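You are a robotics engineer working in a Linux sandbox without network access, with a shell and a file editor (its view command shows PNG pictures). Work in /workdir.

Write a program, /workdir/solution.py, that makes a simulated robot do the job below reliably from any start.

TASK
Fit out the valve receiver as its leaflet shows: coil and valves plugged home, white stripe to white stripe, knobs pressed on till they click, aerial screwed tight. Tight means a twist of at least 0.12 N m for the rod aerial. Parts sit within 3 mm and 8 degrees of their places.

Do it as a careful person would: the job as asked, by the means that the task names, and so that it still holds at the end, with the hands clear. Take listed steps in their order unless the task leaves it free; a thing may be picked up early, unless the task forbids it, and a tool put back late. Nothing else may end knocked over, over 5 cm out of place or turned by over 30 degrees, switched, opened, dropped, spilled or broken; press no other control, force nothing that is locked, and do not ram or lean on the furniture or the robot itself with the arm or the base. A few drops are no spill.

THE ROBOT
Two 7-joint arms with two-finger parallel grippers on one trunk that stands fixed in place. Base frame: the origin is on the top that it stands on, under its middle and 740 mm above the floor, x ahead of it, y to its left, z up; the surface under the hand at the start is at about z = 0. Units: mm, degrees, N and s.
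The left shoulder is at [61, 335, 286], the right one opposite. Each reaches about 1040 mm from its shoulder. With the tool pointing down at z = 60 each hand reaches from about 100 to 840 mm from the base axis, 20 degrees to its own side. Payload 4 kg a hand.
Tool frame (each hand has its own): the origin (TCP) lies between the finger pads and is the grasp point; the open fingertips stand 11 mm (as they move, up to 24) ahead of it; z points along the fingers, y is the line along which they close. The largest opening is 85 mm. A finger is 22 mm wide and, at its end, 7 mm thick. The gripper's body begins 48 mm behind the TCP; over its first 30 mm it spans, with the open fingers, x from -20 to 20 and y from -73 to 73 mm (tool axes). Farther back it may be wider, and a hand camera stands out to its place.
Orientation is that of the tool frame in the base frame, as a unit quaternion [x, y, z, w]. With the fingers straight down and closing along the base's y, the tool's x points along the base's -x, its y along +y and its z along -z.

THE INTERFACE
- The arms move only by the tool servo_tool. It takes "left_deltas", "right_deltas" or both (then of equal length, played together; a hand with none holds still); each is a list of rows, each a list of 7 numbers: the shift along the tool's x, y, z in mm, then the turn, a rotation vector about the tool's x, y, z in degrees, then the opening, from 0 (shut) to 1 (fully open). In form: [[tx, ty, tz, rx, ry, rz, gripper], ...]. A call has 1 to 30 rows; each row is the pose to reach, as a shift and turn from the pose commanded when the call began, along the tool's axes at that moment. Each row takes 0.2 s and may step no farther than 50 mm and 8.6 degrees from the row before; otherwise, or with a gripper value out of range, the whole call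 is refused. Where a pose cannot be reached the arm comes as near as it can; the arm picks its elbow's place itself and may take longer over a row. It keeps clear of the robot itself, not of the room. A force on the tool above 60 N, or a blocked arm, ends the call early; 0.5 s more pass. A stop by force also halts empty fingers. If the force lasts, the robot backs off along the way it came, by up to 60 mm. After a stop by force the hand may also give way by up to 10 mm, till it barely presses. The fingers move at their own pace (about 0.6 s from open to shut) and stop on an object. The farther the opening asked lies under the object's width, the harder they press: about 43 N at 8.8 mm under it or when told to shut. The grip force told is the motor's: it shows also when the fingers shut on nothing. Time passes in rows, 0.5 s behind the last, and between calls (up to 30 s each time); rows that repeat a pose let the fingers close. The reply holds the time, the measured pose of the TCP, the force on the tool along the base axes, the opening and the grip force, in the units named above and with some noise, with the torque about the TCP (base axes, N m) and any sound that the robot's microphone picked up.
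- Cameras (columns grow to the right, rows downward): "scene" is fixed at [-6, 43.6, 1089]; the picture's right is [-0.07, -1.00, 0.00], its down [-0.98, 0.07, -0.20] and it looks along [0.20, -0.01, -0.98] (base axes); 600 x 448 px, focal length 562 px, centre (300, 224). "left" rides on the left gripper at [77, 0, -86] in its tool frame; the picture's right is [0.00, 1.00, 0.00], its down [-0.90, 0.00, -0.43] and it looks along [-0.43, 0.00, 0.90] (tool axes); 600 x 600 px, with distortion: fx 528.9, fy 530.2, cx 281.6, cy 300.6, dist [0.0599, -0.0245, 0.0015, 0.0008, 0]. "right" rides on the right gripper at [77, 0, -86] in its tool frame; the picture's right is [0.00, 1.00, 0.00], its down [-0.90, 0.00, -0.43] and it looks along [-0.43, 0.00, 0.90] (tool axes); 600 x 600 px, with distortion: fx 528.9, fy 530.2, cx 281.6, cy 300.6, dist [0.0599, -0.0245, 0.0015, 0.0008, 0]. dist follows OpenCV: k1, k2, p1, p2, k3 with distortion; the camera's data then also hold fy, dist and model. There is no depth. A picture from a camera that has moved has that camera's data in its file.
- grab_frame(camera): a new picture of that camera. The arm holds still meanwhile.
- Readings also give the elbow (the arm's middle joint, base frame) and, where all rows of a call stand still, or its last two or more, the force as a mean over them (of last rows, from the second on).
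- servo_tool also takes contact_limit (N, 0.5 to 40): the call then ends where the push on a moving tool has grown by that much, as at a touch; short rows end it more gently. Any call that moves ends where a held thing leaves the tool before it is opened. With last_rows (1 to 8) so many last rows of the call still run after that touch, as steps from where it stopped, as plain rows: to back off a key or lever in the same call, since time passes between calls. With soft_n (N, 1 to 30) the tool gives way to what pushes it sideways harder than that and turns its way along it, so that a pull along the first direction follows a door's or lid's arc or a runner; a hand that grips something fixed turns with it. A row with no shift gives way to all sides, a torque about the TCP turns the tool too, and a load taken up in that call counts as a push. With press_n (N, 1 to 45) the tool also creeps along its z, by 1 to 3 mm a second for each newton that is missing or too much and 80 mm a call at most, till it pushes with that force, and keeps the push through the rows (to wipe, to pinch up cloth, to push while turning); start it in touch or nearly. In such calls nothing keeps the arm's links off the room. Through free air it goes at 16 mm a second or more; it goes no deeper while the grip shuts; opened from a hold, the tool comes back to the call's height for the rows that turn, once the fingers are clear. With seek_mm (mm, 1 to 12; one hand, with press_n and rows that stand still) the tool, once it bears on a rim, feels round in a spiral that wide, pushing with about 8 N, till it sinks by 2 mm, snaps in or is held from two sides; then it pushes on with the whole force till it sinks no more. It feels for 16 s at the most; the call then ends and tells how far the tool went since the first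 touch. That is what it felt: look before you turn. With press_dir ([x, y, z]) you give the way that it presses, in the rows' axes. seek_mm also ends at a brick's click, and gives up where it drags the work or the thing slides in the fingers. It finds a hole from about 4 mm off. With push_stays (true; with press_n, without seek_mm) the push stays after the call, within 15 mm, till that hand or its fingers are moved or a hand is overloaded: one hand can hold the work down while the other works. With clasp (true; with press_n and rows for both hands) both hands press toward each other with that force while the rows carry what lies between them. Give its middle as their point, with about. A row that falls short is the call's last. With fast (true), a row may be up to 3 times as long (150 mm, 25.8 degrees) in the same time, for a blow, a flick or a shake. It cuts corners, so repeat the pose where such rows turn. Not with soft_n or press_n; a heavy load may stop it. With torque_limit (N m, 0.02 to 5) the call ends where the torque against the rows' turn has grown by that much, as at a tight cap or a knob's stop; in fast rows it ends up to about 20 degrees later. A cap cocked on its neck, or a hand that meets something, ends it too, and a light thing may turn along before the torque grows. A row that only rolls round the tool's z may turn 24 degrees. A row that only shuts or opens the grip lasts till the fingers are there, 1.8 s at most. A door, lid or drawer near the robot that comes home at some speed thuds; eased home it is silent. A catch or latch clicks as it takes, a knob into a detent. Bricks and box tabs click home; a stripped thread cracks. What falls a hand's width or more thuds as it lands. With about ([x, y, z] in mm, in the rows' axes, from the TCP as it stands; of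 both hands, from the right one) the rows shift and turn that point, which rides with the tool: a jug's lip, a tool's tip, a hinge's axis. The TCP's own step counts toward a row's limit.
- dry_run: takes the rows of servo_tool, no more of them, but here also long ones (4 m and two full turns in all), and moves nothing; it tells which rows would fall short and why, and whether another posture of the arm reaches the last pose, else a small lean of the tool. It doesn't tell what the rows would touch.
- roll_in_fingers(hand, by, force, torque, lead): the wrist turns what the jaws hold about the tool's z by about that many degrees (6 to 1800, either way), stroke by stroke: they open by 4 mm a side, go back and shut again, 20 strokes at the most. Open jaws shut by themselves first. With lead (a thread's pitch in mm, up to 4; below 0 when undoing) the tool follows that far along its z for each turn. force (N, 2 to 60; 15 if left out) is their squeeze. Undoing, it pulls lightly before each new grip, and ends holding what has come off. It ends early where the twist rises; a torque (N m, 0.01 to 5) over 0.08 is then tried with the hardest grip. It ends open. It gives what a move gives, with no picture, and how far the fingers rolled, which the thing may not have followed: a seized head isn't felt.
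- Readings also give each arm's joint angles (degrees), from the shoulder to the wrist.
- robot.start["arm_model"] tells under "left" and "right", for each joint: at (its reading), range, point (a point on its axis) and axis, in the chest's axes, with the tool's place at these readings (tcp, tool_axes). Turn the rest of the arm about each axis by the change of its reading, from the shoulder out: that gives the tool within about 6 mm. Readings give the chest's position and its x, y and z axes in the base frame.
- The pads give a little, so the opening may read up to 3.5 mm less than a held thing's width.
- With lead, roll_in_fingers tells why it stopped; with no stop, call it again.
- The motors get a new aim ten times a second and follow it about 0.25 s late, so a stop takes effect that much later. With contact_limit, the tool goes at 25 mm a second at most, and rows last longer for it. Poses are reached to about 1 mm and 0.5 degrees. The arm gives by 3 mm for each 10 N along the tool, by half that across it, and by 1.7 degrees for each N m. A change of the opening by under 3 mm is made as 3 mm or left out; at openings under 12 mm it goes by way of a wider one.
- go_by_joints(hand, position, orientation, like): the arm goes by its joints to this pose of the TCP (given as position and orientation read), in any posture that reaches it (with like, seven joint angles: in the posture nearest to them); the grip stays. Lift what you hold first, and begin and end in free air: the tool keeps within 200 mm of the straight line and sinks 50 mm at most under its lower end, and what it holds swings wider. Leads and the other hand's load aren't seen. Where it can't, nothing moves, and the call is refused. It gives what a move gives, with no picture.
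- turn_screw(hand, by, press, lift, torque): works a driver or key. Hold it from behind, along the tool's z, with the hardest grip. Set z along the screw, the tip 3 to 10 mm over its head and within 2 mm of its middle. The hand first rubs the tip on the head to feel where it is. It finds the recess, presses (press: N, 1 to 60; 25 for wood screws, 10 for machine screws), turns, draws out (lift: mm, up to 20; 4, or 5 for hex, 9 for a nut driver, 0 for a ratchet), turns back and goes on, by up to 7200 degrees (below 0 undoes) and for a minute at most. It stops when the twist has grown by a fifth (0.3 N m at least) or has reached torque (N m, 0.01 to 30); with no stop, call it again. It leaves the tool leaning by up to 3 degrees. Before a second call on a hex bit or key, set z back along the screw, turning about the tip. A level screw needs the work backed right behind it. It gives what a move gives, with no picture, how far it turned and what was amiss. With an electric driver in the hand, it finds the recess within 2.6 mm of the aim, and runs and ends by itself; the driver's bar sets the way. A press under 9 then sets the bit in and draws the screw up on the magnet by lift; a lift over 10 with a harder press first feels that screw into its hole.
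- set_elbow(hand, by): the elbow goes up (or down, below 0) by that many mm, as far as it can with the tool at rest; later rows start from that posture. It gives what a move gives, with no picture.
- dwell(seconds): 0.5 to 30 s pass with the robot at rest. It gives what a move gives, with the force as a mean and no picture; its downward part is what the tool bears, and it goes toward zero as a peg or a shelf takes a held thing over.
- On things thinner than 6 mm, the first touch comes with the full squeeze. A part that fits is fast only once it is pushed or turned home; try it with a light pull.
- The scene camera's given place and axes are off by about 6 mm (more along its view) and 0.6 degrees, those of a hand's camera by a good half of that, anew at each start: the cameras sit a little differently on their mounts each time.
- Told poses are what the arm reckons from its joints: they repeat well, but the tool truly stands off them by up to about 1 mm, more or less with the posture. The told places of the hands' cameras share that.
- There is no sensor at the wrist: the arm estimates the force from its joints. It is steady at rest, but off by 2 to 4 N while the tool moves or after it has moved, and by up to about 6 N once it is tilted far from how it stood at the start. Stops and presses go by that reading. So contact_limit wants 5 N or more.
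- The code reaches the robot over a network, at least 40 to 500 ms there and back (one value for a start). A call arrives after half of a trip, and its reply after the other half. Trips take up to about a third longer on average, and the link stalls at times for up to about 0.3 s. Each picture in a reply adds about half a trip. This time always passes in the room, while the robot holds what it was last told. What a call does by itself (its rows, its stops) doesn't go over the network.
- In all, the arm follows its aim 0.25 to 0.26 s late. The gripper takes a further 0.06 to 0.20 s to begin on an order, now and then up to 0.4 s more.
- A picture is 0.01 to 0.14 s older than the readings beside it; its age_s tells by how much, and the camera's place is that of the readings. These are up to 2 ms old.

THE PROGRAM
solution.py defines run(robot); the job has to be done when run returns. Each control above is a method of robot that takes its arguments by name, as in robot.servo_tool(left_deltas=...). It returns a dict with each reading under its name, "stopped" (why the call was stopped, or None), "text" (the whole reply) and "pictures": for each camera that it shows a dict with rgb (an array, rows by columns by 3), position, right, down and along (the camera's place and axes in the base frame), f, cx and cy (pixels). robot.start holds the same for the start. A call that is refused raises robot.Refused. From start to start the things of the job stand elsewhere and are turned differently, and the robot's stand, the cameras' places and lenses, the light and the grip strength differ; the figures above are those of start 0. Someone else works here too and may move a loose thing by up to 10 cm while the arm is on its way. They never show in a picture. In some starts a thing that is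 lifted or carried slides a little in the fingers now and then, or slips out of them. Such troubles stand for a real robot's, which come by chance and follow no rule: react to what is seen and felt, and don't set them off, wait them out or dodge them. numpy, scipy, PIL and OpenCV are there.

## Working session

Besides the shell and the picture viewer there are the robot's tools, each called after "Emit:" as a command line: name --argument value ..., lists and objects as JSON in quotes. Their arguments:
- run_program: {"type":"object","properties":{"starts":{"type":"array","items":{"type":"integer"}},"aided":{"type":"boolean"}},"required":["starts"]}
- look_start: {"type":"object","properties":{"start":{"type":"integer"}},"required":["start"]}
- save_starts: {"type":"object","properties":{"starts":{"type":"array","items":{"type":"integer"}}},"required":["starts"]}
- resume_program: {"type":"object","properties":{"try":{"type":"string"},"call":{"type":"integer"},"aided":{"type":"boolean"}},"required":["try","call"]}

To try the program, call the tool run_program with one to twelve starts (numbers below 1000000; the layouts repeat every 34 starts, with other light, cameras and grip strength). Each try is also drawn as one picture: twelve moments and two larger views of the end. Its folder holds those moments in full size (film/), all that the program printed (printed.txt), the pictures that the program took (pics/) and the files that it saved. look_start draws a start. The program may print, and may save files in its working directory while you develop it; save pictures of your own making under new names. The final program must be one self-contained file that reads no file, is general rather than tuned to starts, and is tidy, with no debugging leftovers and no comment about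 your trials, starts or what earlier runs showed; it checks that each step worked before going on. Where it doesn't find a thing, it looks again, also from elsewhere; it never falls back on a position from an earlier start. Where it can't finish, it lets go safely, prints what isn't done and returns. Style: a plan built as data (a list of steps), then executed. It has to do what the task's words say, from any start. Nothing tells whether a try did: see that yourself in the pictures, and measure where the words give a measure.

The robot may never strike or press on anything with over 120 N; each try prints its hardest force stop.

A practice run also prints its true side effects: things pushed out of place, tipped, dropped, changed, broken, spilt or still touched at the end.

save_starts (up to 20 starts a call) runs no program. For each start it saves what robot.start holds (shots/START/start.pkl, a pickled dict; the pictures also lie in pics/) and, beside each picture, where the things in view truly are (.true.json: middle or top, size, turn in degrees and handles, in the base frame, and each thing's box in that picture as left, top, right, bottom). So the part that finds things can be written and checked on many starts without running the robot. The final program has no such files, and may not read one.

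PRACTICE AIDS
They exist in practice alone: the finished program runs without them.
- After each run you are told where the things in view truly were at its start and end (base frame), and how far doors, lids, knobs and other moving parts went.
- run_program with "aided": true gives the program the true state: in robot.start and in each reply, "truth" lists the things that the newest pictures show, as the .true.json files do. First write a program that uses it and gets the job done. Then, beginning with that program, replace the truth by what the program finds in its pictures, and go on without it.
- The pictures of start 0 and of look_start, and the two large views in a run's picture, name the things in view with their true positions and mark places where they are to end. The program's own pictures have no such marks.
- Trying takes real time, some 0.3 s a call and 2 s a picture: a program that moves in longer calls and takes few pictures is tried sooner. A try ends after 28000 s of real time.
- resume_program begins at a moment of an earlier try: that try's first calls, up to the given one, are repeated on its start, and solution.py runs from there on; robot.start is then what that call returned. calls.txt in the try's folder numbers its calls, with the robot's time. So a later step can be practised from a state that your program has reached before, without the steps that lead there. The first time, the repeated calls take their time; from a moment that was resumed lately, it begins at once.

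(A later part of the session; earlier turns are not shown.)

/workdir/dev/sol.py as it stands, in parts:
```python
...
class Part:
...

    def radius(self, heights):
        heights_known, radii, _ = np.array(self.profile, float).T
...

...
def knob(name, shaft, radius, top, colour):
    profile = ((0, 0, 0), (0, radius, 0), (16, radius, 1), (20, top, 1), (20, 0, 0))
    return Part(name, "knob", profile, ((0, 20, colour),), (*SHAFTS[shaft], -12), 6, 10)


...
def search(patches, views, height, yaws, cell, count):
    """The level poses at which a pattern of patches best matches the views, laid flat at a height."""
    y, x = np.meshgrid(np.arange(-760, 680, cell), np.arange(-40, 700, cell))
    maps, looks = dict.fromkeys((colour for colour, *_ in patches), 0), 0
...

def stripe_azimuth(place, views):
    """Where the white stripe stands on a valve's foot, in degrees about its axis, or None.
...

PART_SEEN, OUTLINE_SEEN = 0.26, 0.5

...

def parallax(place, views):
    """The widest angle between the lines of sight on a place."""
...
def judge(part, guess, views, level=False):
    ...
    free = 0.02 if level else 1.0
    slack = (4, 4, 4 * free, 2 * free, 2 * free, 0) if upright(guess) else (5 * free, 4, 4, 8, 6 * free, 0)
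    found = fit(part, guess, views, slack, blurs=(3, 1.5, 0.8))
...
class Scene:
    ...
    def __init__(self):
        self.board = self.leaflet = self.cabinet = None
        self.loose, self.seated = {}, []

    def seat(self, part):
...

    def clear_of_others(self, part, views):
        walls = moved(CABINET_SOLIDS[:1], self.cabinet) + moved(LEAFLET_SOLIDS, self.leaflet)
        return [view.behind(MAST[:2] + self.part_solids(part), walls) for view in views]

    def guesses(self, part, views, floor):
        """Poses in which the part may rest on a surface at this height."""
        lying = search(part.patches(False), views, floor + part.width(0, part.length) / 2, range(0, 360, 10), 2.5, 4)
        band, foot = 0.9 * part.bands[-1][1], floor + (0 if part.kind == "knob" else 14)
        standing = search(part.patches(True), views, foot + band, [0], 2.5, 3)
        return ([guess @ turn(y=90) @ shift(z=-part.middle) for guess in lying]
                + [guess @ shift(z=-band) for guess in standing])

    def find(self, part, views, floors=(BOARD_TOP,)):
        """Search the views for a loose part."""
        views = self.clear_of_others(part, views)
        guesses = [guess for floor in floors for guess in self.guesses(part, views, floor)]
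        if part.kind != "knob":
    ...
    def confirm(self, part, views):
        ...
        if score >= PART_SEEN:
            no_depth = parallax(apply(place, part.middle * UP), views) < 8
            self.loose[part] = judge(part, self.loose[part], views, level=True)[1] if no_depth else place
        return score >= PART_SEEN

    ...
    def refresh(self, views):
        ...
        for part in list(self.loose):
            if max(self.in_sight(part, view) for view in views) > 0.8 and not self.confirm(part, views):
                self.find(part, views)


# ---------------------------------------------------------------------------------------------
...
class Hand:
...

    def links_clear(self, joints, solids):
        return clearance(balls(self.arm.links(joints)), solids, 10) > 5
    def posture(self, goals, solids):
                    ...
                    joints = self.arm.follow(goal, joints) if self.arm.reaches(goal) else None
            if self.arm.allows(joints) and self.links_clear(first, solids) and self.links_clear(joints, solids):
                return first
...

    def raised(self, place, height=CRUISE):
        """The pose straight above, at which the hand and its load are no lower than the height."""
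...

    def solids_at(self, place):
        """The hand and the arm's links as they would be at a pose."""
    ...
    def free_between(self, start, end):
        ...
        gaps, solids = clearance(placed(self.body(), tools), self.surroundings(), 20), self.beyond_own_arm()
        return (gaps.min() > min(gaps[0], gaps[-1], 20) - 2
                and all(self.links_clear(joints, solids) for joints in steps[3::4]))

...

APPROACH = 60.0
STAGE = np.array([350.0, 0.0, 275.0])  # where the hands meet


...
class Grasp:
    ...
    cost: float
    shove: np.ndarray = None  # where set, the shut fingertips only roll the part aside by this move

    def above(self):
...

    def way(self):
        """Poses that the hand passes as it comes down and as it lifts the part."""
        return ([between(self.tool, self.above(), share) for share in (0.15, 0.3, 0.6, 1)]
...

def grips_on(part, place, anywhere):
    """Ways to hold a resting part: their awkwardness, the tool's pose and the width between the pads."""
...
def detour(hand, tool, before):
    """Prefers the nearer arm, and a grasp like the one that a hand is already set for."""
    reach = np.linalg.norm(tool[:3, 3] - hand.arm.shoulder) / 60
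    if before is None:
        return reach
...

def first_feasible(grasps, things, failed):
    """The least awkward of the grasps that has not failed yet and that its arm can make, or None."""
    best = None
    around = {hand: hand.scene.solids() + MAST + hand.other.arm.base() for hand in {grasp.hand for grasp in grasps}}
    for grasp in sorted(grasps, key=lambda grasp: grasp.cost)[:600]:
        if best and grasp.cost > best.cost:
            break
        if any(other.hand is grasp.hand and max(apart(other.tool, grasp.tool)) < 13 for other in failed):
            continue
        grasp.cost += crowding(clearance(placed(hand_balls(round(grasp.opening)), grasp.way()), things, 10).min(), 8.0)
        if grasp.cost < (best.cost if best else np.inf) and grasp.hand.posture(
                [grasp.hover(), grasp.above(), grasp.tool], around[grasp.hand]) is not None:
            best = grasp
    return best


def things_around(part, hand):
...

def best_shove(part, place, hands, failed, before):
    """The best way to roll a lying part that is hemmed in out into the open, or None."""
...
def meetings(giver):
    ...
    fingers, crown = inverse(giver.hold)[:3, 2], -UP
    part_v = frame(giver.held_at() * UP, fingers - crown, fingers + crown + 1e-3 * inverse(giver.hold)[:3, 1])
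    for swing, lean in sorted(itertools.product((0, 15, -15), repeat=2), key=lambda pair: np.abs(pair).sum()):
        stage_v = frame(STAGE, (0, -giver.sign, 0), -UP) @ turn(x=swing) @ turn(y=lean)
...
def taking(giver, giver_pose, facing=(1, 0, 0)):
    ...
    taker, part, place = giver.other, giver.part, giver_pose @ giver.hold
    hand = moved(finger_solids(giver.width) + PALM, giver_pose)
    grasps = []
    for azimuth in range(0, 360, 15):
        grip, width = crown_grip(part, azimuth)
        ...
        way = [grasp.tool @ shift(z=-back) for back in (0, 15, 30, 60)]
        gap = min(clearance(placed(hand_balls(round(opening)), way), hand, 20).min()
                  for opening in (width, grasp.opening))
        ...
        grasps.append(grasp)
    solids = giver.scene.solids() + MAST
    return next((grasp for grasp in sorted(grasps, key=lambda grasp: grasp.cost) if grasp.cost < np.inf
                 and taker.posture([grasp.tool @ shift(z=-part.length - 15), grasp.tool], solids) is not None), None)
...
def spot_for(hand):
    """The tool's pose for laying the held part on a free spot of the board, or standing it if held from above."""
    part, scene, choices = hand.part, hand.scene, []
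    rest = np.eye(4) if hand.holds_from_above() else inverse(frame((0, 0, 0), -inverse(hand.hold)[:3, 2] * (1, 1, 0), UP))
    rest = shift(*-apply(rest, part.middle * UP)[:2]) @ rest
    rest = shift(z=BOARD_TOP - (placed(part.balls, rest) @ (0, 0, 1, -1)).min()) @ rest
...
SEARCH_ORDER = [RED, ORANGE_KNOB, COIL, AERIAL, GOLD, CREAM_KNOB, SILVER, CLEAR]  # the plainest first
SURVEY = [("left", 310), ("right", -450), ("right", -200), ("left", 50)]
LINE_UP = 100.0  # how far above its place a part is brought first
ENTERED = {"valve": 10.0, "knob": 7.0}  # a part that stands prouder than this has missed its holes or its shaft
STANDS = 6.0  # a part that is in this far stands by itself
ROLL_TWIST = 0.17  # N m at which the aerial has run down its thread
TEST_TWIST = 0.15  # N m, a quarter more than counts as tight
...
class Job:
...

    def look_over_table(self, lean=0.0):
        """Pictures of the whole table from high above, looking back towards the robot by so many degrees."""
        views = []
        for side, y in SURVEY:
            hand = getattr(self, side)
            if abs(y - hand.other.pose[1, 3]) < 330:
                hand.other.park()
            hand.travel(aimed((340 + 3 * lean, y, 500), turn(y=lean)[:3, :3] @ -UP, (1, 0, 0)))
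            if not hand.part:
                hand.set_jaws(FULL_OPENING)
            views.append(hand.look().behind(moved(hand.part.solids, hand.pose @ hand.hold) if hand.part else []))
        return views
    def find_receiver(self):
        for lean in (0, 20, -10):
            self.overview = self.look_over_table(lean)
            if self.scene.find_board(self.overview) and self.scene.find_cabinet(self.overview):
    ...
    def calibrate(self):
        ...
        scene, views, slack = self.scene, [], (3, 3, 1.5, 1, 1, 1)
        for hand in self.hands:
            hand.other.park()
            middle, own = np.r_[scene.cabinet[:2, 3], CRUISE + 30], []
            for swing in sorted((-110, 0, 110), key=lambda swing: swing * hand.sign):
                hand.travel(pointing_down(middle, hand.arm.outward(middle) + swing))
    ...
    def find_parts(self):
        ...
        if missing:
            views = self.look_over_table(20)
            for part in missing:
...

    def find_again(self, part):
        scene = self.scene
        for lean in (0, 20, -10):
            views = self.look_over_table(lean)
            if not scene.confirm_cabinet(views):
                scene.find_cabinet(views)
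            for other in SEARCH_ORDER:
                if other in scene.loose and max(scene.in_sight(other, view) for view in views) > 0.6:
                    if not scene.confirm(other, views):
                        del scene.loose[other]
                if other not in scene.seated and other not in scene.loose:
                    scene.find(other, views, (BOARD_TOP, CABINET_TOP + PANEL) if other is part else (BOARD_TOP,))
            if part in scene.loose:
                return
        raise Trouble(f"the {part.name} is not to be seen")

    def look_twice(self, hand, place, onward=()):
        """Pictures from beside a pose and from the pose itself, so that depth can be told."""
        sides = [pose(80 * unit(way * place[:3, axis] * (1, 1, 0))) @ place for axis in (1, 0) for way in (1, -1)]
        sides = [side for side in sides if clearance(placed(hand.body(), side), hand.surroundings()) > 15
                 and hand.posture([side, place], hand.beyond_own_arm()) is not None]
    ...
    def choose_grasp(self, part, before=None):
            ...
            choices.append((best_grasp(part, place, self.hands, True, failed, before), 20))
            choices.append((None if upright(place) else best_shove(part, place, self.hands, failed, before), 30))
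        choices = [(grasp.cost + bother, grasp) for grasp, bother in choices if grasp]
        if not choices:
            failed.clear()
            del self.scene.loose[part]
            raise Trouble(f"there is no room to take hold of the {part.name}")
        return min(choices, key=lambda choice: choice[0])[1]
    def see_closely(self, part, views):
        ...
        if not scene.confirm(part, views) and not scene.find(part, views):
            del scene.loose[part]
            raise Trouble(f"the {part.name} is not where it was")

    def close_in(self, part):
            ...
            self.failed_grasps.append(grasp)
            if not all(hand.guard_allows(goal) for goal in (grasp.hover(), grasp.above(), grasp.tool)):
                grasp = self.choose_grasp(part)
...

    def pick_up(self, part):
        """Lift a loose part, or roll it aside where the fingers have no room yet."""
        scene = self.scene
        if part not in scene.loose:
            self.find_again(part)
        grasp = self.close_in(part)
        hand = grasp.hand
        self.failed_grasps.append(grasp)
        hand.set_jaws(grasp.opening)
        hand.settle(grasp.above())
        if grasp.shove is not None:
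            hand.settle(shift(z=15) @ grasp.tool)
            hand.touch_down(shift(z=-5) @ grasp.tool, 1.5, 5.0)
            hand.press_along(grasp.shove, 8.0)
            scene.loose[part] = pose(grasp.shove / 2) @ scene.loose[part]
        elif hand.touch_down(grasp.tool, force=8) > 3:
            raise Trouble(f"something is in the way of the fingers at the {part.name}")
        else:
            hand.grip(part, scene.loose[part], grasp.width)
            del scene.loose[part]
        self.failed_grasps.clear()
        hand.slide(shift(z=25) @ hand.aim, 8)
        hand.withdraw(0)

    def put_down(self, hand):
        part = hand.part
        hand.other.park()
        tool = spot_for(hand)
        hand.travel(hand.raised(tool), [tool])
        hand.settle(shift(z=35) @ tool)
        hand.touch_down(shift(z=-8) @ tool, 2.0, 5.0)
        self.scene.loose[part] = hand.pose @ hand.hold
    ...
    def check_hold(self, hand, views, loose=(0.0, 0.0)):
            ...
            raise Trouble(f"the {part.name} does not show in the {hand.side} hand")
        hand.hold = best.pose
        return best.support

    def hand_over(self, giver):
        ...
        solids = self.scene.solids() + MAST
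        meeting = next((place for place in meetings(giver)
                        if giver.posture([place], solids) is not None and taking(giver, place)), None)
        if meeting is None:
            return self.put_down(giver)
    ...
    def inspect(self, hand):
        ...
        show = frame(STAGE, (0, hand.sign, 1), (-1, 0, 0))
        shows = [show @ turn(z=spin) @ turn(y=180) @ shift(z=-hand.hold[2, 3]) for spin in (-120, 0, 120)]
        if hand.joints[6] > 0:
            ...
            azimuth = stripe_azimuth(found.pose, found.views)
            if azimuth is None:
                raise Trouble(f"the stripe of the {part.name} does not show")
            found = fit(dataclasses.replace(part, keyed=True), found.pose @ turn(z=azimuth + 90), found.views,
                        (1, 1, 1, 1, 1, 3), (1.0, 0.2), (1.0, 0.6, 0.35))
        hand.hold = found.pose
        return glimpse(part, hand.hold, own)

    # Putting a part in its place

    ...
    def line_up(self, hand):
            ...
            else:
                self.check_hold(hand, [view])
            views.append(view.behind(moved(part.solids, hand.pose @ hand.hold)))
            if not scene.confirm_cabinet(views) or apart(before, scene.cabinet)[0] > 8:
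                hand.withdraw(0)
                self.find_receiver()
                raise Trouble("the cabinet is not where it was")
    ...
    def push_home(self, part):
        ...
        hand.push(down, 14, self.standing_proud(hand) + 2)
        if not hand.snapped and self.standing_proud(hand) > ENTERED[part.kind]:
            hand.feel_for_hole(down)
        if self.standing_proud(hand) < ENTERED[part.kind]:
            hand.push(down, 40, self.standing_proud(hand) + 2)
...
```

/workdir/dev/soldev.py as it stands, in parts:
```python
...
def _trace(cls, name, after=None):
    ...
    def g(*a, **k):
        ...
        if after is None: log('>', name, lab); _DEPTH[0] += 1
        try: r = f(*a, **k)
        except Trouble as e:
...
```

```bash
cd /workdir && python tmp/t31.py runs/025_start30 112 104 2>&1 | cut -c1-250 | head -12; cat >> tmp/t31.py <<'E'
J=m.JOB[0]; h=J.right
for nm,so in (('scene',J.scene.solids()),('mast',m.MAST),('other',h.other.solids())):
    print(nm,[round(float(m.clearance(m.balls([l]),so,60))) for l in h.arm.links(h.joints)])
E
python tmp/t31.py runs/025_start30 104 104 2>&1 | tail -3
```

```text
scene [60, 60, 60]
mast [60, 60, 60]
other [60, -18, -12]
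```

```bash
cd /workdir && for s in 10 0 29; do echo == $s; grep " find .* True" runs/025_start$s/log.txt | sed -E 's/ +/ /g' | awk '$1>100' | cut -c1-110 | head -14; python - <<E
import pickle,numpy as np
np.set_printoptions(precision=0,suppress=True)
r=pickle.load(open('runs/025_start$s/rec.pkl','rb')); b,l,c,_=r['scene']; print('board',b[:3,3],'leaf',l[:3,3],'cab',c[:3,3])
E
done
```

```text
== 10
 114.5 find clear valve True 0.29 [ 559.4 -345.6 27.2] [-5 98 17]
 744.2 find clear valve True 0.31 [ 541.3 -314.2 25.5] [ 1 -3 100]
 779.9 find clear valve True 0.45 [ 556.6 -351.4 26.5] [-9 -5 99]
1097.1 find clear valve True 0.35 [ 615.8 -394.5 22.4] [ 0 1 100]
board [ 361. -135.    0.] leaf [ 545. -217.    0.] cab [ 295. -108.   89.]
== 0
 512.0 find silver valve True 0.34 [515.3 -99.8 20.2] [-16 98 13]
 585.3 find silver valve True 0.34 [ 509.4 -101.7 37.7] [ -8 100 -3]
 661.0 find silver valve True 0.42 [ 515.2 -103.7 27.2] [-11 99 7]
board [309. -36.   0.] leaf [497. -52.   0.] cab [ 238. -117.   88.]
== 29
 673.1 find clear valve True 0.47 [349.3 199.7 23.3] [ 99 -11 9]
 731.5 find clear valve True 0.40 [350.2 194.7 22.7] [ 99 -13 10]
 849.3 find clear valve True 0.45 [353.5 202.2 22.8] [ 99 -11 10]
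 879.0 find clear valve True 0.43 [354.4 202.5 21.2] [ 99 -11 9]
 907.0 find clear valve True 0.44 [355.3 201.9 22.8] [ 99 -11 10]
 938.1 find clear valve True 0.44 [356.2 202.2 22.3] [ 99 -11 10]
 968.9 find clear valve True 0.43 [356.8 201.9 23.1] [ 99 -11 10]
 997.8 find clear valve True 0.44 [358. 201.8 22.3] [ 99 -11 10]
1026.5 find clear valve True 0.43 [358.9 201.8 21.5] [ 99 -11 10]
1055.4 find clear valve True 0.42 [360. 201.5 23.5] [ 99 -11 9]
1086.6 find clear valve True 0.42 [361.1 201.3 23.4] [ 99 -11 10]
1119.2 find clear valve True 0.42 [361.8 201.2 23.6] [ 99 -11 10]
1150.2 find clear valve True 0.41 [362.8 200.8 23.3] [ 99 -11 10]
1181.2 find clear valve True 0.41 [363.5 200.7 23.8] [ 99 -11 10]
board [353.  -5.  -0.] leaf [542.   2.   0.] cab [417.  -5.  85.]
```

```bash
cd /workdir && cp -r dev tmp/dev_bak4 && cat > tmp/t32.py <<'E'
import sys; sys.path.insert(0,'dev')
from rp import *
for d in sys.argv[1:]:
    m,F=fits(d,None,lambda n,s,fn:hasattr(s,'name') and 'inspect' in fn and 'glimpse' not in fn and 'check_hold' not in fn)
    for n in sorted({f[0] for f in F}):
        c=[f for f in F if f[0]==n]
        u=max(f[4].support for f in c if not f[2].keyed); k=[f[4].support for f in c if f[2].keyed]
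        print(d[-7:],n,c[0][2].name[:5],f'{u:.2f}',f'{k[0]:.2f} {k[0]-u:+.2f}' if k else '',flush=True)
E
(python tmp/t32.py runs/025_start{2,13,17,9} > tmp/o1.txt 2>&1 &) ; (python tmp/t32.py runs/025_start{1,3,6,7} > tmp/o2.txt 2>&1 &); cat tmp/ed.py
```

```text
import glob
def sub(old, new, count=1):
    hits = [f for f in sorted(glob.glob('/workdir/dev/s[0-9]_*.py')) + ['/workdir/dev/wrap.py'] if old in open(f).read()]
    assert len(hits) == 1, (hits, old[:80])
    s = open(hits[0]).read(); assert s.count(old) == count, (s.count(old), old[:80])
    open(hits[0], 'w').write(s.replace(old, new))
def func(name, new, indent='    '):
    """replace a whole def"""
    import re
    pat = re.compile(rf'^{indent}def {name}\(.*?(?=^\n*{indent}(?:def |@|# )|^\n*[^\s]|\Z)', re.S | re.M)
    hits = [f for f in sorted(glob.glob('/workdir/dev/s[0-9]_*.py')) if pat.search(open(f).read())]
    assert len(hits) == 1, (hits, name)
    s = open(hits[0]).read(); assert len(pat.findall(s)) == 1, name
    m = pat.search(s); open(hits[0], 'w').write(s[:m.start()] + (new.strip('\n') + '\n' if new else '') + s[m.end():])
```

```bash
cd /workdir/tmp && cat > e40.py <<'E'
from ed import *
# ---- things
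sub('''    profile = ((0, 0, 0), (0, radius, 0), (16, radius, 1), (20, top, 1), (20, 0, 0))
    return Part(name, "knob", profile, ((0, 20, colour),), (*SHAFTS[shaft], -12), 6, 10)''',
'''    profile = ((0, 0, 0), (0, radius, 1), (16, radius, 1), (20, top, 1), (20, 0, 0))
    return Part(name, "knob", profile, ((0, 20, colour),), (*SHAFTS[shaft], -12), 3, 10)''')
sub('''    def radius(self, heights):''','''    def turned_over(self, place):
        return place @ shift(z=self.length) @ turn(x=180)

    def radius(self, heights):''')
# ---- vision
sub("np.arange(-40, 700, cell))","np.arange(-80, 760, cell))")
sub('''def stripe_azimuth(place, views):''','''def right_way_round(part, place, views):
    """The part's pose; a knob's is turned over where the views show the bore in its other face."""
    votes = 0
    for view in views if part.kind == "knob" else ():
        local = view.at(inverse(place) @ view.pose)
        over = unit(local.pose[:3, 3] - part.middle * UP)[2]
        face = np.array([np.c_[circle(0, 0, r), np.full(24, part.length * (over > 0))] for r in (1, 2.5, 4, 8, 9)])
        pixels, seen = local.sees(face)
        if abs(over) > 0.5 and seen[:3].all():
            light = sample(view.rgb, pixels).mean(-1)
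            bore = np.percentile(light[:3], 8) < 0.65 * np.median(light[3:])
            votes += 1 if bore == (over > 0) else -1
    return part.turned_over(place) if votes > 0 else place


def stripe_azimuth(place, views):''')
# ---- scene
sub('PART_SEEN, OUTLINE_SEEN = 0.26, 0.5','PART_SEEN, PART_PLAIN, OUTLINE_SEEN = 0.26, 0.34, 0.5')
sub('''def parallax(place, views):''','''def lying(place):
    return abs(place[2, 2]) <= 0.8


def parallax(place, views):''')
sub("slack = (4, 4, 4 * free, 2 * free, 2 * free, 0) if upright(guess) else (5 * free, 4, 4, 8, 6 * free, 0)",
    "slack = (5 * free, 4, 4, 8, 6 * free, 0) if lying(guess) else (4, 4, 4 * free, 2 * free, 2 * free, 0)")
sub("        self.loose, self.seated = {}, []\n","        self.loose, self.seated, self.letdowns = {}, [], collections.defaultdict(list)\n")
func('clear_of_others','''
    def clear_of_others(self, part, views):
        solids = MAST[:2] + moved(LEAFLET_SOLIDS, self.leaflet) + self.part_solids(part)
        return [view.behind(solids, moved(CABINET_SOLIDS[:1], self.cabinet)) for view in views]

    def could_rest(self, part, place):
        """Whether a part at this pose would be neither in the air nor inside something."""
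        rows = placed(part.balls, place)
        bulk = MAST + moved(CABINET_SOLIDS[:1], self.cabinet) + moved(LEAFLET_SOLIDS, self.leaflet)
        ground = TABLE + moved(BOARD_SOLIDS[:1], self.board) + self.obstacles(part)
        return clearance(rows, bulk) > -10 and clearance(rows, ground) < 14

    def doubt(self, part):
        """Forget where a part is, and trust that place less from now on."""
        self.letdowns[part].append(self.loose.pop(part))
''')
func('find','''
    def find(self, part, views, floors=(BOARD_TOP,), needed=-math.inf):
        """Search the views for a loose part."""
        views = self.clear_of_others(part, views)
        guesses = [guess for floor in floors for guess in self.guesses(part, views, floor)]
        if part.kind != "knob":
            guesses += [self.board @ shift(*hole, RACK_TOP) for hole in RACK_HOLES + [AERIAL_PEG]]
        if max(floors) > BOARD_TOP:
            guesses.append(self.seat(part) @ shift(z=5))
        finds = [(score - 0.1 * sum(apart(place, before)[0] < 25 for before in self.letdowns[part]), place)
                 for score, place in (judge(part, guess, views) for guess in guesses)
                 if score >= PART_SEEN and self.could_rest(part, place)]
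        score, place = max(finds, key=lambda found: found[0], default=(-math.inf, None))
        if score > needed:
            self.loose[part] = judge(part, right_way_round(part, place, views), views)[1]
        return score > needed
''')
sub('''            no_depth = parallax(apply(place, part.middle * UP), views) < 8
            self.loose[part] = judge(part, self.loose[part], views, level=True)[1] if no_depth else place
''','''            if parallax(apply(place, part.middle * UP), views) < 8:
                place = judge(part, self.loose[part], views, level=True)[1]
            self.loose[part] = right_way_round(part, place, views)
''')
sub('''            if max(self.in_sight(part, view) for view in views) > 0.8 and not self.confirm(part, views):
                self.find(part, views)
''','''            if max(self.in_sight(part, view) for view in views) > 0.8 and not self.confirm(part, views):
                if self.gone_from(part, views[-1]):
                    self.find(part, views, needed=PART_PLAIN)
''')
# ---- hand
func('links_clear','''
    def links_gap(self, joints, solids):
        return clearance(balls(self.arm.links(joints)), solids, 10)
''')
sub("            if self.arm.allows(joints) and self.links_clear(first, solids) and self.links_clear(joints, solids):",
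    "            if self.arm.allows(joints) and all(self.links_gap(end, solids) > 5 for end in (first, joints)):")
sub('''        return (gaps.min() > min(gaps[0], gaps[-1], 20) - 2
                and all(self.links_clear(joints, solids) for joints in steps[3::4]))''',
'''        least = min(5, self.links_gap(start, solids) - 2)
        return (gaps.min() > min(gaps[0], gaps[-1], 20) - 2
                and all(self.links_gap(joints, solids) > least for joints in steps[3::4]))''')
func('solids_at','''
    def solids_at(self, place, berth=BERTH / 2):
        """The hand and the arm's links as they would be at a pose."""
        joints = self.arm.posture(place)
        links = [] if joints is None else self.arm.links(joints, berth)
        return links + moved(finger_solids(FULL_OPENING) + PALM, place)
''')
func('travel','''
    def ways(self, goal):
        """Lists of stops on the way to a pose, the shortest first."""
        yield []
        tops = [(self.raised(self.pose, height), self.raised(goal, height)) for height in (CRUISE, CRUISE + 60)]
        for here, there in tops:
            yield from ([there], [here], [here, there])
        places = [(400, 100 * self.sign, 360), (330, -50 * self.sign, 420)]
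        for via in [pointing_down(place, self.arm.outward(place)) for place in places] + self.rests():
            for here, there in tops:
                yield from ([via], [here, via], [via, there], [here, via, there])

    def travel(self, goal, onward=()):
        """Go through free air to a pose from which the onward ones can be reached, over the top if need be."""
        for way in self.ways(goal) if self.posture([goal, *onward], self.beyond_own_arm()) is not None else ():
            postures = self.route(way + [goal], onward)
            if postures is not None:
                with contextlib.suppress(Refusal):
                    for stop, joints in zip(way + [goal], postures):
                        self.swing(stop, joints)
                    return self.settle(goal)
                if not self.guard_allows(goal):
                    break
        raise Trouble(f"the {self.side} arm finds no free way")
''')
# ---- grasp
sub('''    shove: np.ndarray = None  # where set, the shut fingertips only roll the part aside by this move
''','''    shove: np.ndarray = None  # where set, the shut fingertips only make this move against the part
    rolls: bool = False  # whether they then press on its back, and not against its end
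''')
func('grips_on','''
def side_grip(part, height, roll, lean, side, depth):
    width = part.width(height - 11, height + 11)
    return grip_pose(height, roll + 180 * side, (90 + lean) * (1 - 2 * side), depth, width), width


def grips_on(part, place, anywhere):
    """Ways to hold a resting part: their awkwardness, the tool's pose and the width between the pads."""
    if not lying(place):
        place = place if upright(place) else part.turned_over(place)
        for azimuth, pitch, rise in itertools.product(range(0, 360, 15), (0, 8, -8, 16, -16, 24, -24), (0, 3, 6)):
            grip, width = crown_grip(part, azimuth, pitch)
            yield abs(pitch) / 2 + 2 * rise, place @ shift(z=rise) @ grip, width
        return
    place = frame(place[:3, 3], place[:3, 2], UP)
    heights = np.arange(6, part.length - 12, 12) if anywhere else part.waist + np.array([0, -4, 3])
    for height, roll, lean, side, depth in itertools.product(heights, (0, 12, -12, 24, -24, 36, -36),
                                                             (0, 12, -12, 24, -24, 36, -36), (0, 1), (10, 7, 4)):
        grip, width = side_grip(part, height, roll, lean, side, depth)
        off = abs(height - part.middle) / 10 if anywhere else abs(height - part.waist) / 3
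        yield off + (abs(roll) + abs(lean)) / 6 + (10 - depth) / 2 + (1 - side), place @ grip, width
''','')
sub("    reach = np.linalg.norm(tool[:3, 3] - hand.arm.shoulder) / 60\n","    reach = (np.linalg.norm(tool[:3, 3] - hand.arm.shoulder) / 170) ** 2\n")
func('first_feasible','''
def first_feasible(grasps, things, failed):
    """The least awkward of the grasps that has not failed yet and that its arm can make, or None."""
    best = None
    for grasp in grasps:
        grasp.cost += 4 * sum(other.hand is grasp.hand for other in failed)
    for grasp in sorted(grasps, key=lambda grasp: grasp.cost)[:600]:
        if best and grasp.cost > best.cost:
            break
        if any(other.hand is grasp.hand and max(apart(other.tool, grasp.tool)) < 13 for other in failed):
            continue
        grasp.cost += crowding(clearance(placed(hand_balls(round(grasp.opening)), grasp.way()), things, 10).min(), 8.0)
        if grasp.cost < (best.cost if best else np.inf) and grasp.hand.can_pass(grasp.stops()):
            best = grasp
    return best
''','')
sub('''    def way(self):
''','''    def stops(self):
        return [self.hover(), self.above(), self.tool]

    def way(self):
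''')
sub('''    def raised(self, place, height=CRUISE):''','''    def can_pass(self, goals):
        """Whether the arm can go through the goals while the other one waits somewhere."""
        other, fixed = self.other, self.scene.solids() + MAST + self.other.arm.base()
        return self.posture(goals, fixed) is not None and any(
            self.posture(goals, fixed + other.solids_at(rest, BERTH)) is not None for rest in other.rests())

    def raised(self, place, height=CRUISE):''')
func('best_shove','''
def freeing_move(part, place, way, hands, things):
    """How far a lying part should go along a direction to give the fingers room, and the room that it gives."""
    distances = np.arange(0, 91, 6.0)
    places = np.array([pose(distance * way) @ place for distance in distances])
    gaps = clearance(placed(part.balls, places), things, 10)
    free = np.minimum.accumulate(gaps) > min(gaps[0], 0) - 1.5
    grips, widths = zip(*(side_grip(part, part.waist, roll, lean, side, 10)
                          for roll, lean, side in itertools.product((0, 12, -12), (0, 24, -24), (0, 1))))
    tools = places[free, None] @ np.array(grips)
    rooms = clearance(placed(hand_balls(round(widths[0] + 13)), tools), things, 8)
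    rooms = np.where(np.any([hand.arm.reaches(tools) for hand in hands], 0), rooms, -30).max(1)
    best = np.argmax(rooms - distances[free] / 20)
    return distances[best] * (rooms[best] > rooms[0] + 2), rooms[best]


def shoves_on(part, place, way, distance, half):
    """Ways to move a lying part with fingertips that are twice half long: awkwardness, their place and their move."""
    along = way @ place[:3, 2]
    if abs(along) > 0.5:
        rows = placed(part.balls, place)
        end = apply(place, part.length * (along < 0) * UP)
        tips = end + way * ((rows[:, :3] @ way).min() - end @ way - half - SHOVE_GAP)
        yield distance / 10, np.r_[tips[:2], max(end[2] - 5, rows[:, 2].min() + 4)], distance + SHOVE_GAP
        return
    for height, ahead in itertools.product(range(12, round(part.length) - 18, 10), (-3, 3)):
        top, rolled = apply(place, (part.width(height - 8, height + 8) / 2, 0, height)), min(half - ahead, distance)
        yield 4 * distance / rolled + abs(height - part.middle) / 5, top + ahead * way, 2 * rolled


def best_shove(part, place, hands, failed, before):
    """The best way to move a lying part that is hemmed in out into the open, or None."""
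    things, place, grasps = things_around(part, hands[0]), frame(place[:3, 3], place[:3, 2], UP), []
    for axis, sense in itertools.product((1, 2), (1, -1)):
        way = sense * unit(place[:3, axis] * (1, 1, 0))
        distance, room = freeing_move(part, place, way, hands, things)
        leans = [(0, 0), (14, 0), (-14, 0), (0, 14), (0, -14)] if distance else []
        for yaw, lean in itertools.product(range(0, 360, 90), leans):
            for cost, tips, move in shoves_on(part, place, way, distance, 7 if yaw % 180 else 11):
                tool = frame(tips, -UP, way) @ turn(z=yaw) @ turn(*lean) @ shift(z=-fingertip(0))
                passed = [pose(share * move * way) @ tool for share in (0, 0.5, 1)]
                cost += 8 - room + 3 * any(lean) + crowding(clearance(placed(hand_balls(0), passed), things, 6).min(), 5.0)
                grasps += [Grasp(hand, tool, 0, 0, cost + detour(hand, tool, before), move * way, axis == 1)
                           for hand in hands if cost < np.inf and hand.arm.reaches(np.array(passed)).all()]
    return first_feasible(grasps, things, failed)
''','')
sub("APPROACH = 60.0\n","APPROACH = 60.0\nSHOVE_GAP = 7.0  # between a part's end and the fingers that come down beside it\n")
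sub('''    part_v = frame(giver.held_at() * UP, fingers - crown, fingers + crown + 1e-3 * inverse(giver.hold)[:3, 1])
''','''    down = fingers + crown if lying(giver.hold) else inverse(giver.hold)[:3, :3] @ (-1, giver.sign, 0)
    part_v = frame(giver.held_at() * UP, fingers - crown, down)
''')
sub('''    hand = moved(finger_solids(giver.width) + PALM, giver_pose)
    grasps = []
''','''    hand, solids = moved(finger_solids(giver.width) + PALM, giver_pose), giver.scene.solids() + MAST
    grasps = []
''')
sub("way), hand, 20).min()","way), hand + solids, 20).min()")
sub('''    solids = giver.scene.solids() + MAST
    return next(''','''    return next(''')
sub('''    rest = np.eye(4) if hand.holds_from_above() else inverse(frame((0, 0, 0), -inverse(hand.hold)[:3, 2] * (1, 1, 0), UP))
''','''    back = -inverse(hand.hold)[:3, 2]
    rest = inverse(frame((0, 0, 0), back * (1, 1, 0), UP)) if lying(hand.hold) else turn(x=180 * (back[2] < 0))
''')
sub('''"""The tool's pose for laying the held part on a free spot of the board, or standing it if held from above."""''',
    '''"""The tool's pose for laying the held part on a free spot of the board, or standing it if held lengthwise."""''')
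# ---- job
sub('''SURVEY = [("left", 310), ("right", -450), ("right", -200), ("left", 50)]
''','''SURVEY = [("left", 310), ("right", -450), ("right", -200), ("left", 50)]  # which camera looks from which y
OUTLOOKS = [(340, 0), (400, 20), (400, -15)]  # from which x, and how many degrees back towards the robot
''')
sub('''ENTERED = {"valve": 10.0, "knob": 7.0}  # a part that stands prouder than this has missed its holes or its shaft
STANDS = 6.0  # a part that is in this far stands by itself
''','''MISSED = 10.5  # a part that stands prouder than this has missed its holes or its shaft
ENTERED = 7.5  # below this it has found them
STANDS = 6.0  # below this it stands by itself
''')
sub('''    def look_over_table(self, lean=0.0):
        """Pictures of the whole table from high above, looking back towards the robot by so many degrees."""''',
'''    def look_over_table(self, x, lean):
        """Pictures of the whole table from high above."""''')
sub("aimed((340 + 3 * lean, y, 500)","aimed((x, y, 500)")
sub('''        for lean in (0, 20, -10):
            self.overview = self.look_over_table(lean)''','''        for outlook in OUTLOOKS:
            self.overview = self.look_over_table(*outlook)''')
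sub("views = self.look_over_table(20)","views = self.look_over_table(*OUTLOOKS[1])")
func('find_again','''
    def find_again(self, part):
        """Look over the table from one outlook after another, till the part shows plainly."""
        scene, all_views = self.scene, []
        for outlook, needed in zip(OUTLOOKS, (PART_PLAIN, PART_PLAIN, -math.inf)):
            views = self.look_over_table(*outlook)
            all_views += views
            if not scene.confirm_cabinet(views):
                scene.find_cabinet(views)
            for other in SEARCH_ORDER:
                if other in scene.loose and max(scene.in_sight(other, view) for view in views) > 0.6:
                    if not scene.confirm(other, views):
                        del scene.loose[other]
                if other is not part and other not in scene.seated and other not in scene.loose:
                    scene.find(other, views)
            floors = (BOARD_TOP, CABINET_TOP + PANEL)
            if scene.find(part, views, floors, needed) or (views != all_views and scene.find(part, all_views, floors, needed)):
                return
        raise Trouble(f"the {part.name} is not to be seen")
''')
sub('''        views = []
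        for stop, then in [(side, [place]) for side in sides[:1]] + [(place, onward)]:
            hand.travel(stop, then)
            views.append(hand.look())
        return views
''','''        views = []
        for side in sides:
            with contextlib.suppress(Trouble):
                hand.travel(side, [place])
                views.append(hand.look())
                break
        hand.travel(place, onward)
        return views + [hand.look()]
''')
sub("(None if upright(place) else best_shove(part, place, self.hands, failed, before), 30)","(best_shove(part, place, self.hands, failed, before) if lying(place) else None, 30)")
sub('''            failed.clear()
            del self.scene.loose[part]
''','''            failed.clear()
            self.scene.doubt(part)
''')
sub('''            del scene.loose[part]
            raise Trouble(f"the {part.name} is not where it was")''','''            scene.doubt(part)
            raise Trouble(f"the {part.name} is not where it was")''')
sub("for goal in (grasp.hover(), grasp.above(), grasp.tool)):","for goal in grasp.stops()):")
func('pick_up','''
    def pick_up(self, part):
        """Lift a loose part, or shove it aside where the fingers have no room yet."""
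        scene = self.scene
        if part not in scene.loose:
            self.find_again(part)
        grasp = self.close_in(part)
        hand = grasp.hand
        self.failed_grasps.append(grasp)
        hand.set_jaws(grasp.opening)
        hand.settle(grasp.above())
        if grasp.rolls:
            hand.settle(shift(z=15) @ grasp.tool)
            hand.touch_down(shift(z=-5) @ grasp.tool, 1.5, 5.0)
            hand.press_along(grasp.shove, 8.0)
            scene.loose[part] = pose(grasp.shove / 2) @ scene.loose[part]
        elif hand.touch_down(grasp.tool, force=8) > 3:
            raise Trouble(f"something is in the way of the fingers at the {part.name}")
        elif grasp.shove is not None:
            hand.touch_down(pose(grasp.shove) @ grasp.tool, 3.0, 5.0)
            hand.slide(pose(-SHOVE_GAP * unit(grasp.shove)) @ hand.aim, 4.0)
            scene.loose[part] = pose((hand.pose - grasp.tool)[:3, 3] * (1, 1, 0)) @ scene.loose[part]
        else:
            place = scene.loose[part]
            scene.doubt(part)
            hand.grip(part, place, grasp.width)
            scene.letdowns[part].clear()
        self.failed_grasps.clear()
        hand.slide(shift(z=25) @ hand.aim, 8)
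        hand.withdraw(0)
''')
sub('''        hand.hold = best.pose
        return best.support
''','''        hand.hold = right_way_round(part, best.pose, views)
''')
sub('''        meeting = next((place for place in meetings(giver)
                        if giver.posture([place], solids) is not None and taking(giver, place)), None)
''','''        meeting = next((place for place in meetings(giver) if clearance(placed(giver.body(), place), solids) > 10
                        and giver.posture([place], solids) is not None and taking(giver, place)), None)
''')
sub("for spin in (-120, 0, 120)]","for spin in (-135, -45, 45, 135)]")
sub('''            else:
                self.check_hold(hand, [view])
''','''            else:
                self.check_hold(hand, [view])
            if not hand.holds_from_above():
                raise Trouble(f"the {part.name} is the wrong way up in the {hand.side} hand")
''')
sub("self.standing_proud(hand) > ENTERED[part.kind]:","self.standing_proud(hand) > ENTERED:")
sub("self.standing_proud(hand) < ENTERED[part.kind]:","self.standing_proud(hand) < MISSED:")
sub('''        for hand in self.hands:
            if hand.part and afresh:
                self.put_down(hand)
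''','''        for hand in self.hands if afresh else ():
            if hand.part:
                self.put_down(hand)
            hand.park()
''')
sub("_trace(Job, 'check_hold', lambda r, J, h, *a: f'{r:.2f} {h.hold","_trace(Job, 'check_hold', lambda r, J, h, *a: f'{h.hold")
sub("lambda r, S, p, V, *a: f'{r} '","lambda r, S, p, V, *a: f'{r} '")
sub("{\"\" if g.shove is None else g.shove}","{\"\" if g.shove is None else (g.shove, g.rolls)}")
E
python e40.py && cd .. && python dev/mk.py && cat dev/mk.py && cat tmp/o1.txt tmp/o2.txt | awk '{printf "%s %s %s %s; ", $3,$4,$5,$6}'
```

```text
import glob,sys
src=''.join(open(f).read() for f in sorted(glob.glob('/workdir/dev/s[0-9]_*.py')))
open('/workdir/dev/sol.py','w').write(src)
mode=sys.argv[1] if len(sys.argv)>1 else ''
dev=src+(f'\n_STOP_AFTER={int(sys.argv[2])}\n' if len(sys.argv)>2 else '')+open('/workdir/dev/wrap.py').read()
open('/workdir/dev/soldev.py','w').write(dev)
if mode=='dev': open('/workdir/solution.py','w').write(dev)
if mode=='final': open('/workdir/solution.py','w').write(src)
green 0.59 0.65 +0.06; red v 0.70 0.73; red v 0.67 ; red v 0.67 ; red v 0.68 0.60; red v 0.70 0.72; red v 0.71 0.72; gold 0.52 0.59 +0.07; silve 0.61 0.66 +0.05; clear 0.64 0.65 +0.01; green 0.67 0.72 +0.05; red v 0.61 0.67; gold 0.60 0.64 +0.04; silve 0.62 0.66 +0.05; clear 0.60 0.64 +0.04; rod a 0.73 ; green 0.61 0.63 +0.02; red v 0.47 0.49; red v 0.69 0.71; red v 0.70 0.70; gold 0.56 0.61 +0.05; silve 0.60 0.62 +0.02; clear 0.58 0.61 +0.03; rod a 0.74 ; 
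```

```bash
cd /workdir/tmp && cat > e41.py <<'E'
from ed import *
sub('''            place = scene.loose[part]
            scene.doubt(part)
            hand.grip(part, place, grasp.width)
            scene.letdowns[part].clear()
''','''            try:
                hand.grip(part, scene.loose[part], grasp.width)
            except Trouble:
                scene.doubt(part)
                raise
            del scene.loose[part], scene.letdowns[part][:]
''')
sub('''            floors = (BOARD_TOP, CABINET_TOP + PANEL)
            if scene.find(part, views, floors, needed) or (views != all_views and scene.find(part, all_views, floors, needed)):
''','''            if any(scene.find(part, group, (BOARD_TOP, CABINET_TOP + PANEL), needed) for group in (views, all_views)):
''')
sub('''            if azimuth is None:
                raise Trouble(f"the stripe of the {part.name} does not show")
            found = fit(dataclasses.replace(part, keyed=True), found.pose @ turn(z=azimuth + 90), found.views,
                        (1, 1, 1, 1, 1, 3), (1.0, 0.2), (1.0, 0.6, 0.35))
''','''            if azimuth is None:
                raise Trouble(f"the stripe of the {part.name} does not show")
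            plain, keyed = found, dataclasses.replace(part, keyed=True)
            found = fit(keyed, plain.pose @ turn(z=azimuth + 90), plain.views, (1, 1, 1, 1, 1, 3), (1.0, 0.2),
                        (1.0, 0.6, 0.35))
            if found.support < plain.support - 0.04:
                raise Trouble(f"the pins of the {part.name} do not go with its stripe")
''')
sub('''        try: r = f(*a, **k)
''','''        try: r = f(*a, **k)
''')
sub("r = _sa0(*a); f = _fit0.last; log('stripe', r, f'{f.support:.2f}', f.pose[:3, 3], np.round(f.pose[:3, 2] * 100, 1), *[_six(m) for m in f.mounts.values()]); return r",
    "r = _sa0(*a); log('stripe', r); return r")
E
python e41.py && cd .. && python dev/mk.py && time python tmp/t25.py 17 29 30 0 6 33 13; cat tmp/o1.txt tmp/o2.txt | awk '{printf "%s %s %s %s; ", $3,$4,$5,$6}' | cut -c500-
```

```text
17 | gre r19S* | red l8 | gol l25 | sil l10 | cle l9 | cre l11 | ora r8 | rod r9
29 | gre r9 | red l9 | gol r9 | sil l12 | cle l27S* | cre l8 | ora r11 | rod r6
30 | gre r7 | red l18S* !1 | gol r13 | sil l10 | cle l10 | cre l14 | ora r10 | rod r5
0 | gre r12* | red l12 | gol r8 | sil l16 | cle l9 !1 | cre l11 | ora r10 | rod r9 !1
6 | gre r13 | red l10* | gol r12 | sil l27 | cle l18 | cre l12 | ora r8 | rod r6 !1
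33 | gre r11 | red l12 | gol r11 | sil l14* | cle l10 | cre l7 | ora r12 | rod r5
13 | gre r24 | red l18 | gol r23 | sil l16 | cle l27* | cre l17 | ora r20 | rod r9
ve 0.62 0.66 +0.05; clear 0.60 0.64 +0.04; rod a 0.73 ; green 0.61 0.63 +0.02; red v 0.47 0.49; red v 0.69 0.71; red v 0.70 0.70; gold 0.56 0.61 +0.05; silve 0.60 0.62 +0.02; clear 0.58 0.61 +0.03; rod a 0.74 ; green 0.63 0.69 +0.06; red v 0.67 0.71; gold 0.68 0.72 +0.04; silve 0.61 0.64 +0.02; clear 0.53 0.55 +0.02; rod a 0.65 ; 
real	1m33.171s
user	1m5.592s
sys	0m0.299s
```

```bash
cd /workdir && cat > tmp/t33.py <<'E'
import sys; sys.path.insert(0,'tmp')
from t25 import *
np.set_printoptions(precision=0,suppress=True)
s=int(sys.argv[1]); J=make(s); S=J.scene; p=next(p for p in PARTS if p.name.startswith(sys.argv[2]))
for q in PARTS[:PARTS.index(p)]: S.loose.pop(q); S.seated.append(q)
for k in range(7):
    t=time.time(); g=J.choose_grasp(p); T=S.loose[p]
    print(s,p.name,T[:3,3],T[:3,2]*100,g.hand.side,round(float(g.cost)),'at',g.tool[:3,3],'lean',round(angle_between(g.tool[:3,2],-UP)),(inverse(T)@g.tool)[:3,3],g.shove,g.rolls,f'{time.time()-t:.1f}s')
    if g.shove is None: break
    S.loose[p]=pose(g.shove/2 if g.rolls else g.shove-SHOVE_GAP*unit(g.shove))@T
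E
python tmp/t33.py 29 clear; python tmp/t33.py 30 red;  python tmp/t33.py 17 green; python tmp/t33.py 13 clear; grep "choose_grasp clear" runs/025_start13/log.txt | sed -E 's/ +/ /g' | head -3; grep "confirm clear" runs/025_start13/log.txt | sed -E 's/ +/ /g' | tail -1
```

```text
29 clear valve [438. 177.  28.] [-99.  10.   0.] left 27 at [386. 186.  71.] lean 0 [43.  3. 52.] [ 2. 16. -0.] True 8.0s
29 clear valve [439. 185.  28.] [-99.  10.   0.] left 23 at [387. 194.  71.] lean 0 [43.  3. 52.] [ 1. 12. -0.] True 9.1s
29 clear valve [439. 191.  28.] [-99.  10.   0.] left 35 at [324. 203.  47.] lean 0 [ 19.   0. 116.] [ 96. -10.  -0.] False 8.4s
29 clear valve [529. 182.  28.] [-99.  10.   0.] left 30 at [519. 194.  44.] lean 36 [16. 11. 11.] None False 2.9s
30 red valve [269. 301.  24.] [-31. -95.   0.] left 18 at [259. 260.  62.] lean 14 [38. -3. 42.] [-15.   5.   0.] True 3.8s
30 red valve [262. 304.  24.] [-31. -95.   0.] left 10 at [237. 209.  42.] lean 14 [18. -6. 98.] [11. 35. -0.] False 4.9s
30 red valve [271. 332.  24.] [-31. -95.   0.] left 9 at [270. 321.  37.] lean 12 [13. -3. 11.] None False 2.0s
17 green coil [ 419. -154.   25.] [ -7. 100.   0.] right 19 at [419. -67.  43.] lean 14 [18.  6. 87.] [  3. -37.  -0.] False 3.5s
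17 green coil [ 421. -184.   25.] [ -7. 100.   0.] right 10 at [ 420. -173.   38.] lean 0 [13.  0. 11.] None False 0.9s
13 clear valve [262. 333.  28.] [  -3. -100.    0.] left 27 at [261. 308.  44.] lean 36 [16.  0. 25.] None False 0.6s
 864.1 choose_grasp clear valve left cost 15 w 29/49 at [278.8 260.2 45.6] lean 13 on part [-19. -4. 14.]
 873.3 choose_grasp clear valve left cost 17 w 29/49 at [279.4 260.7 43.8] lean 13 on part [-19. -4. 14.]
 877.1 choose_grasp clear valve left cost 16 w 29/49 at [279.4 260.6 45.1] lean 13 on part [-19. -4. 14.]
 877.1 confirm clear valve True 0.57 [281.6 247.7 25.1] [-46 89 8]
```

```bash
cd /workdir && export FLIP=90; python tmp/t33.py 29 clear; python tmp/t33.py 30 red;  python tmp/t33.py 17 green; grep -m3 "choose_grasp green\|confirm green" runs/025_start17/log.txt | sed -E 's/ +/ /g'
cat > tmp/t34.py <<'E'
import sys; sys.path.insert(0,'dev')
from rp import *
import sol
def ratios(part,place,views):
    o=[]
    for view in views:
        local = view.at(sol.inverse(place) @ view.pose)
        over = sol.unit(local.pose[:3, 3] - part.middle * sol.UP)[2]
        face = np.array([np.c_[sol.circle(0, 0, r), np.full(24, part.length * (over > 0))] for r in (1, 2.5, 4, 8, 9)])
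        pixels, seen = local.sees(face)
        if abs(over) > 0.5 and seen[:3].all():
            light = sol.sample(view.rgb, pixels).mean(-1); o.append(round(float(np.percentile(light[:3], 8)/np.median(light[3:])),2))
    return o
for d in sys.argv[1:]:
    m,F=fits(d,None,lambda n,s,fn:getattr(s,'kind','')=='knob' and '_sc' not in fn and 'genexpr' not in fn)
    last={}
    for f in F:
        k=(f[0],f[2].name)
        if k not in last or f[4].support>last[k][4].support: last[k]=f
    print(d,'; '.join(f"{n}{nm[0]}{'H' if 'check_hold' in f[1] else ''}{ratios(f[2],f[4].pose,f[4].views)}" for (n,nm),f in last.items()),flush=True)
E
python tmp/t34.py runs/025_start2 > tmp/o1.txt & python tmp/t34.py runs/025_start3 > tmp/o2.txt; wait; cat tmp/o1.txt tmp/o2.txt | sed 's/, / /g'
```

```text
29 clear valve [348. 187.  28.] [ 99. -10.   0.] left 24 at [464. 180.  46.] lean 14 [ 18.  -6. 116.] [-25.   3.  -0.] False 5.0s
29 clear valve [330. 189.  28.] [ 99. -10.   0.] left 20 at [332. 181.  45.] lean 27 [17.  8.  3.] None False 1.5s
30 red valve [247. 233.  24.] [31. 95.  0.] left 19 at [271. 280.  62.] lean 14 [38.  9. 52.] [-27.   9.  -0.] True 2.1s
30 red valve [234. 237.  24.] [31. 95.  0.] left 11 at [255. 274.  62.] lean 14 [38.  9. 42.] [-27.   9.  -0.] True 2.7s
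30 red valve [220. 241.  24.] [31. 95.  0.] left 21 at [221. 243.  37.] lean 36 [13.  0.  1.] None False 0.5s
17 green coil [415. -94.  25.] [   7. -100.    0.] right 20 at [ 415. -136.   65.] lean 0 [40.  3. 42.] [28.  2. -0.] True 2.6s
17 green coil [429. -93.  25.] [   7. -100.    0.] right 27 at [ 437. -103.   43.] lean 24 [18. -8. 11.] None False 0.6s
 92.3 choose_grasp green coil right cost 11 [28. -1.3 0. ] w 0/0 at [ 413.9 -119.9 67.3] lean 0 on part [-39.6 3. 36.9]
 126.6 confirm green coil True 0.56 [ 415. -155.6 26.5] [ 5 100 5]
 126.6 confirm green coil True 0.56 [ 415. -155.6 26.5] [ 5 100 5]
runs/025_start2 24o[0.99 0.99]; 24c[0.99 0.99]; 92c[0.99]; 95c[0.99]; 196o[0.99]; 199o[0.99]; 251o[0.98 0.99]; 254o[0.98 0.99]; 364o[0.98]; 367o[0.98]; 422c[0.99 0.99]; 425c[1.0 0.99 0.98]; 432cH[1.01]; 434cH[1.02]; 457o[0.98 0.99]; 460o[0.98 0.99 0.99]; 477o[0.99 0.99]; 486o[0.99 0.99]; 489o[0.99 0.99 1.0]; 507o[0.26 0.28]; 516o[0.26]; 519o[0.23]; 527oH[0.25]; 529oH[0.25]; 537oH[0.24]; 541oH[0.26]; 543oH[0.33]; 551oH[0.29]; 568o[0.24]; 571o[0.23]; 586o[0.41 0.38]; 595o[0.41 0.43]; 604o[0.48 0.12]; 613o[0.23]; 616o[0.22]; 624oH[0.23]; 626oH[0.25]; 639o[0.28 0.28]; 648o[0.24]; 651o[0.68 0.68 0.6]; 658oH[0.37]; 661oH[0.32]; 664oH[0.33]; 666oH[0.2]; 676oH[1.07]; 681oH[0.73]
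_start9 60 green 0.63 0.69 +0.06
_start9 122 red v 0.66 0.72 +0.06
_start9 169 gold  0.70 0.75 +0.05
_start9 224 silve 0.61 0.67 +0.06
_start9 237 silve 0.60 0.66 +0.06
_start9 284 clear 0.64 0.70 +0.06
_start9 416 rod a 0.71 
runs/025_start3 24o[0.99 0.98]; 24c[0.99]; 100c[0.99 1.0]; 103c[0.99 0.99]; 147o[1.0]; 150o[1.0 1.0]; 266c[0.99]; 269c[0.99]; 324c[0.99]; 327c[0.99 0.99]; 383c[0.99 0.99]; 386c[0.99 0.99 0.99]; 394cH[1.01]; 396cH[1.02]; 416o[0.99 0.99]; 419o[0.99 0.99 0.99]; 436o[0.99 1.0]; 445o[1.0 0.99]; 448o[1.0 0.99 0.99]; 456oH[0.98]; 458oH[0.98]
```

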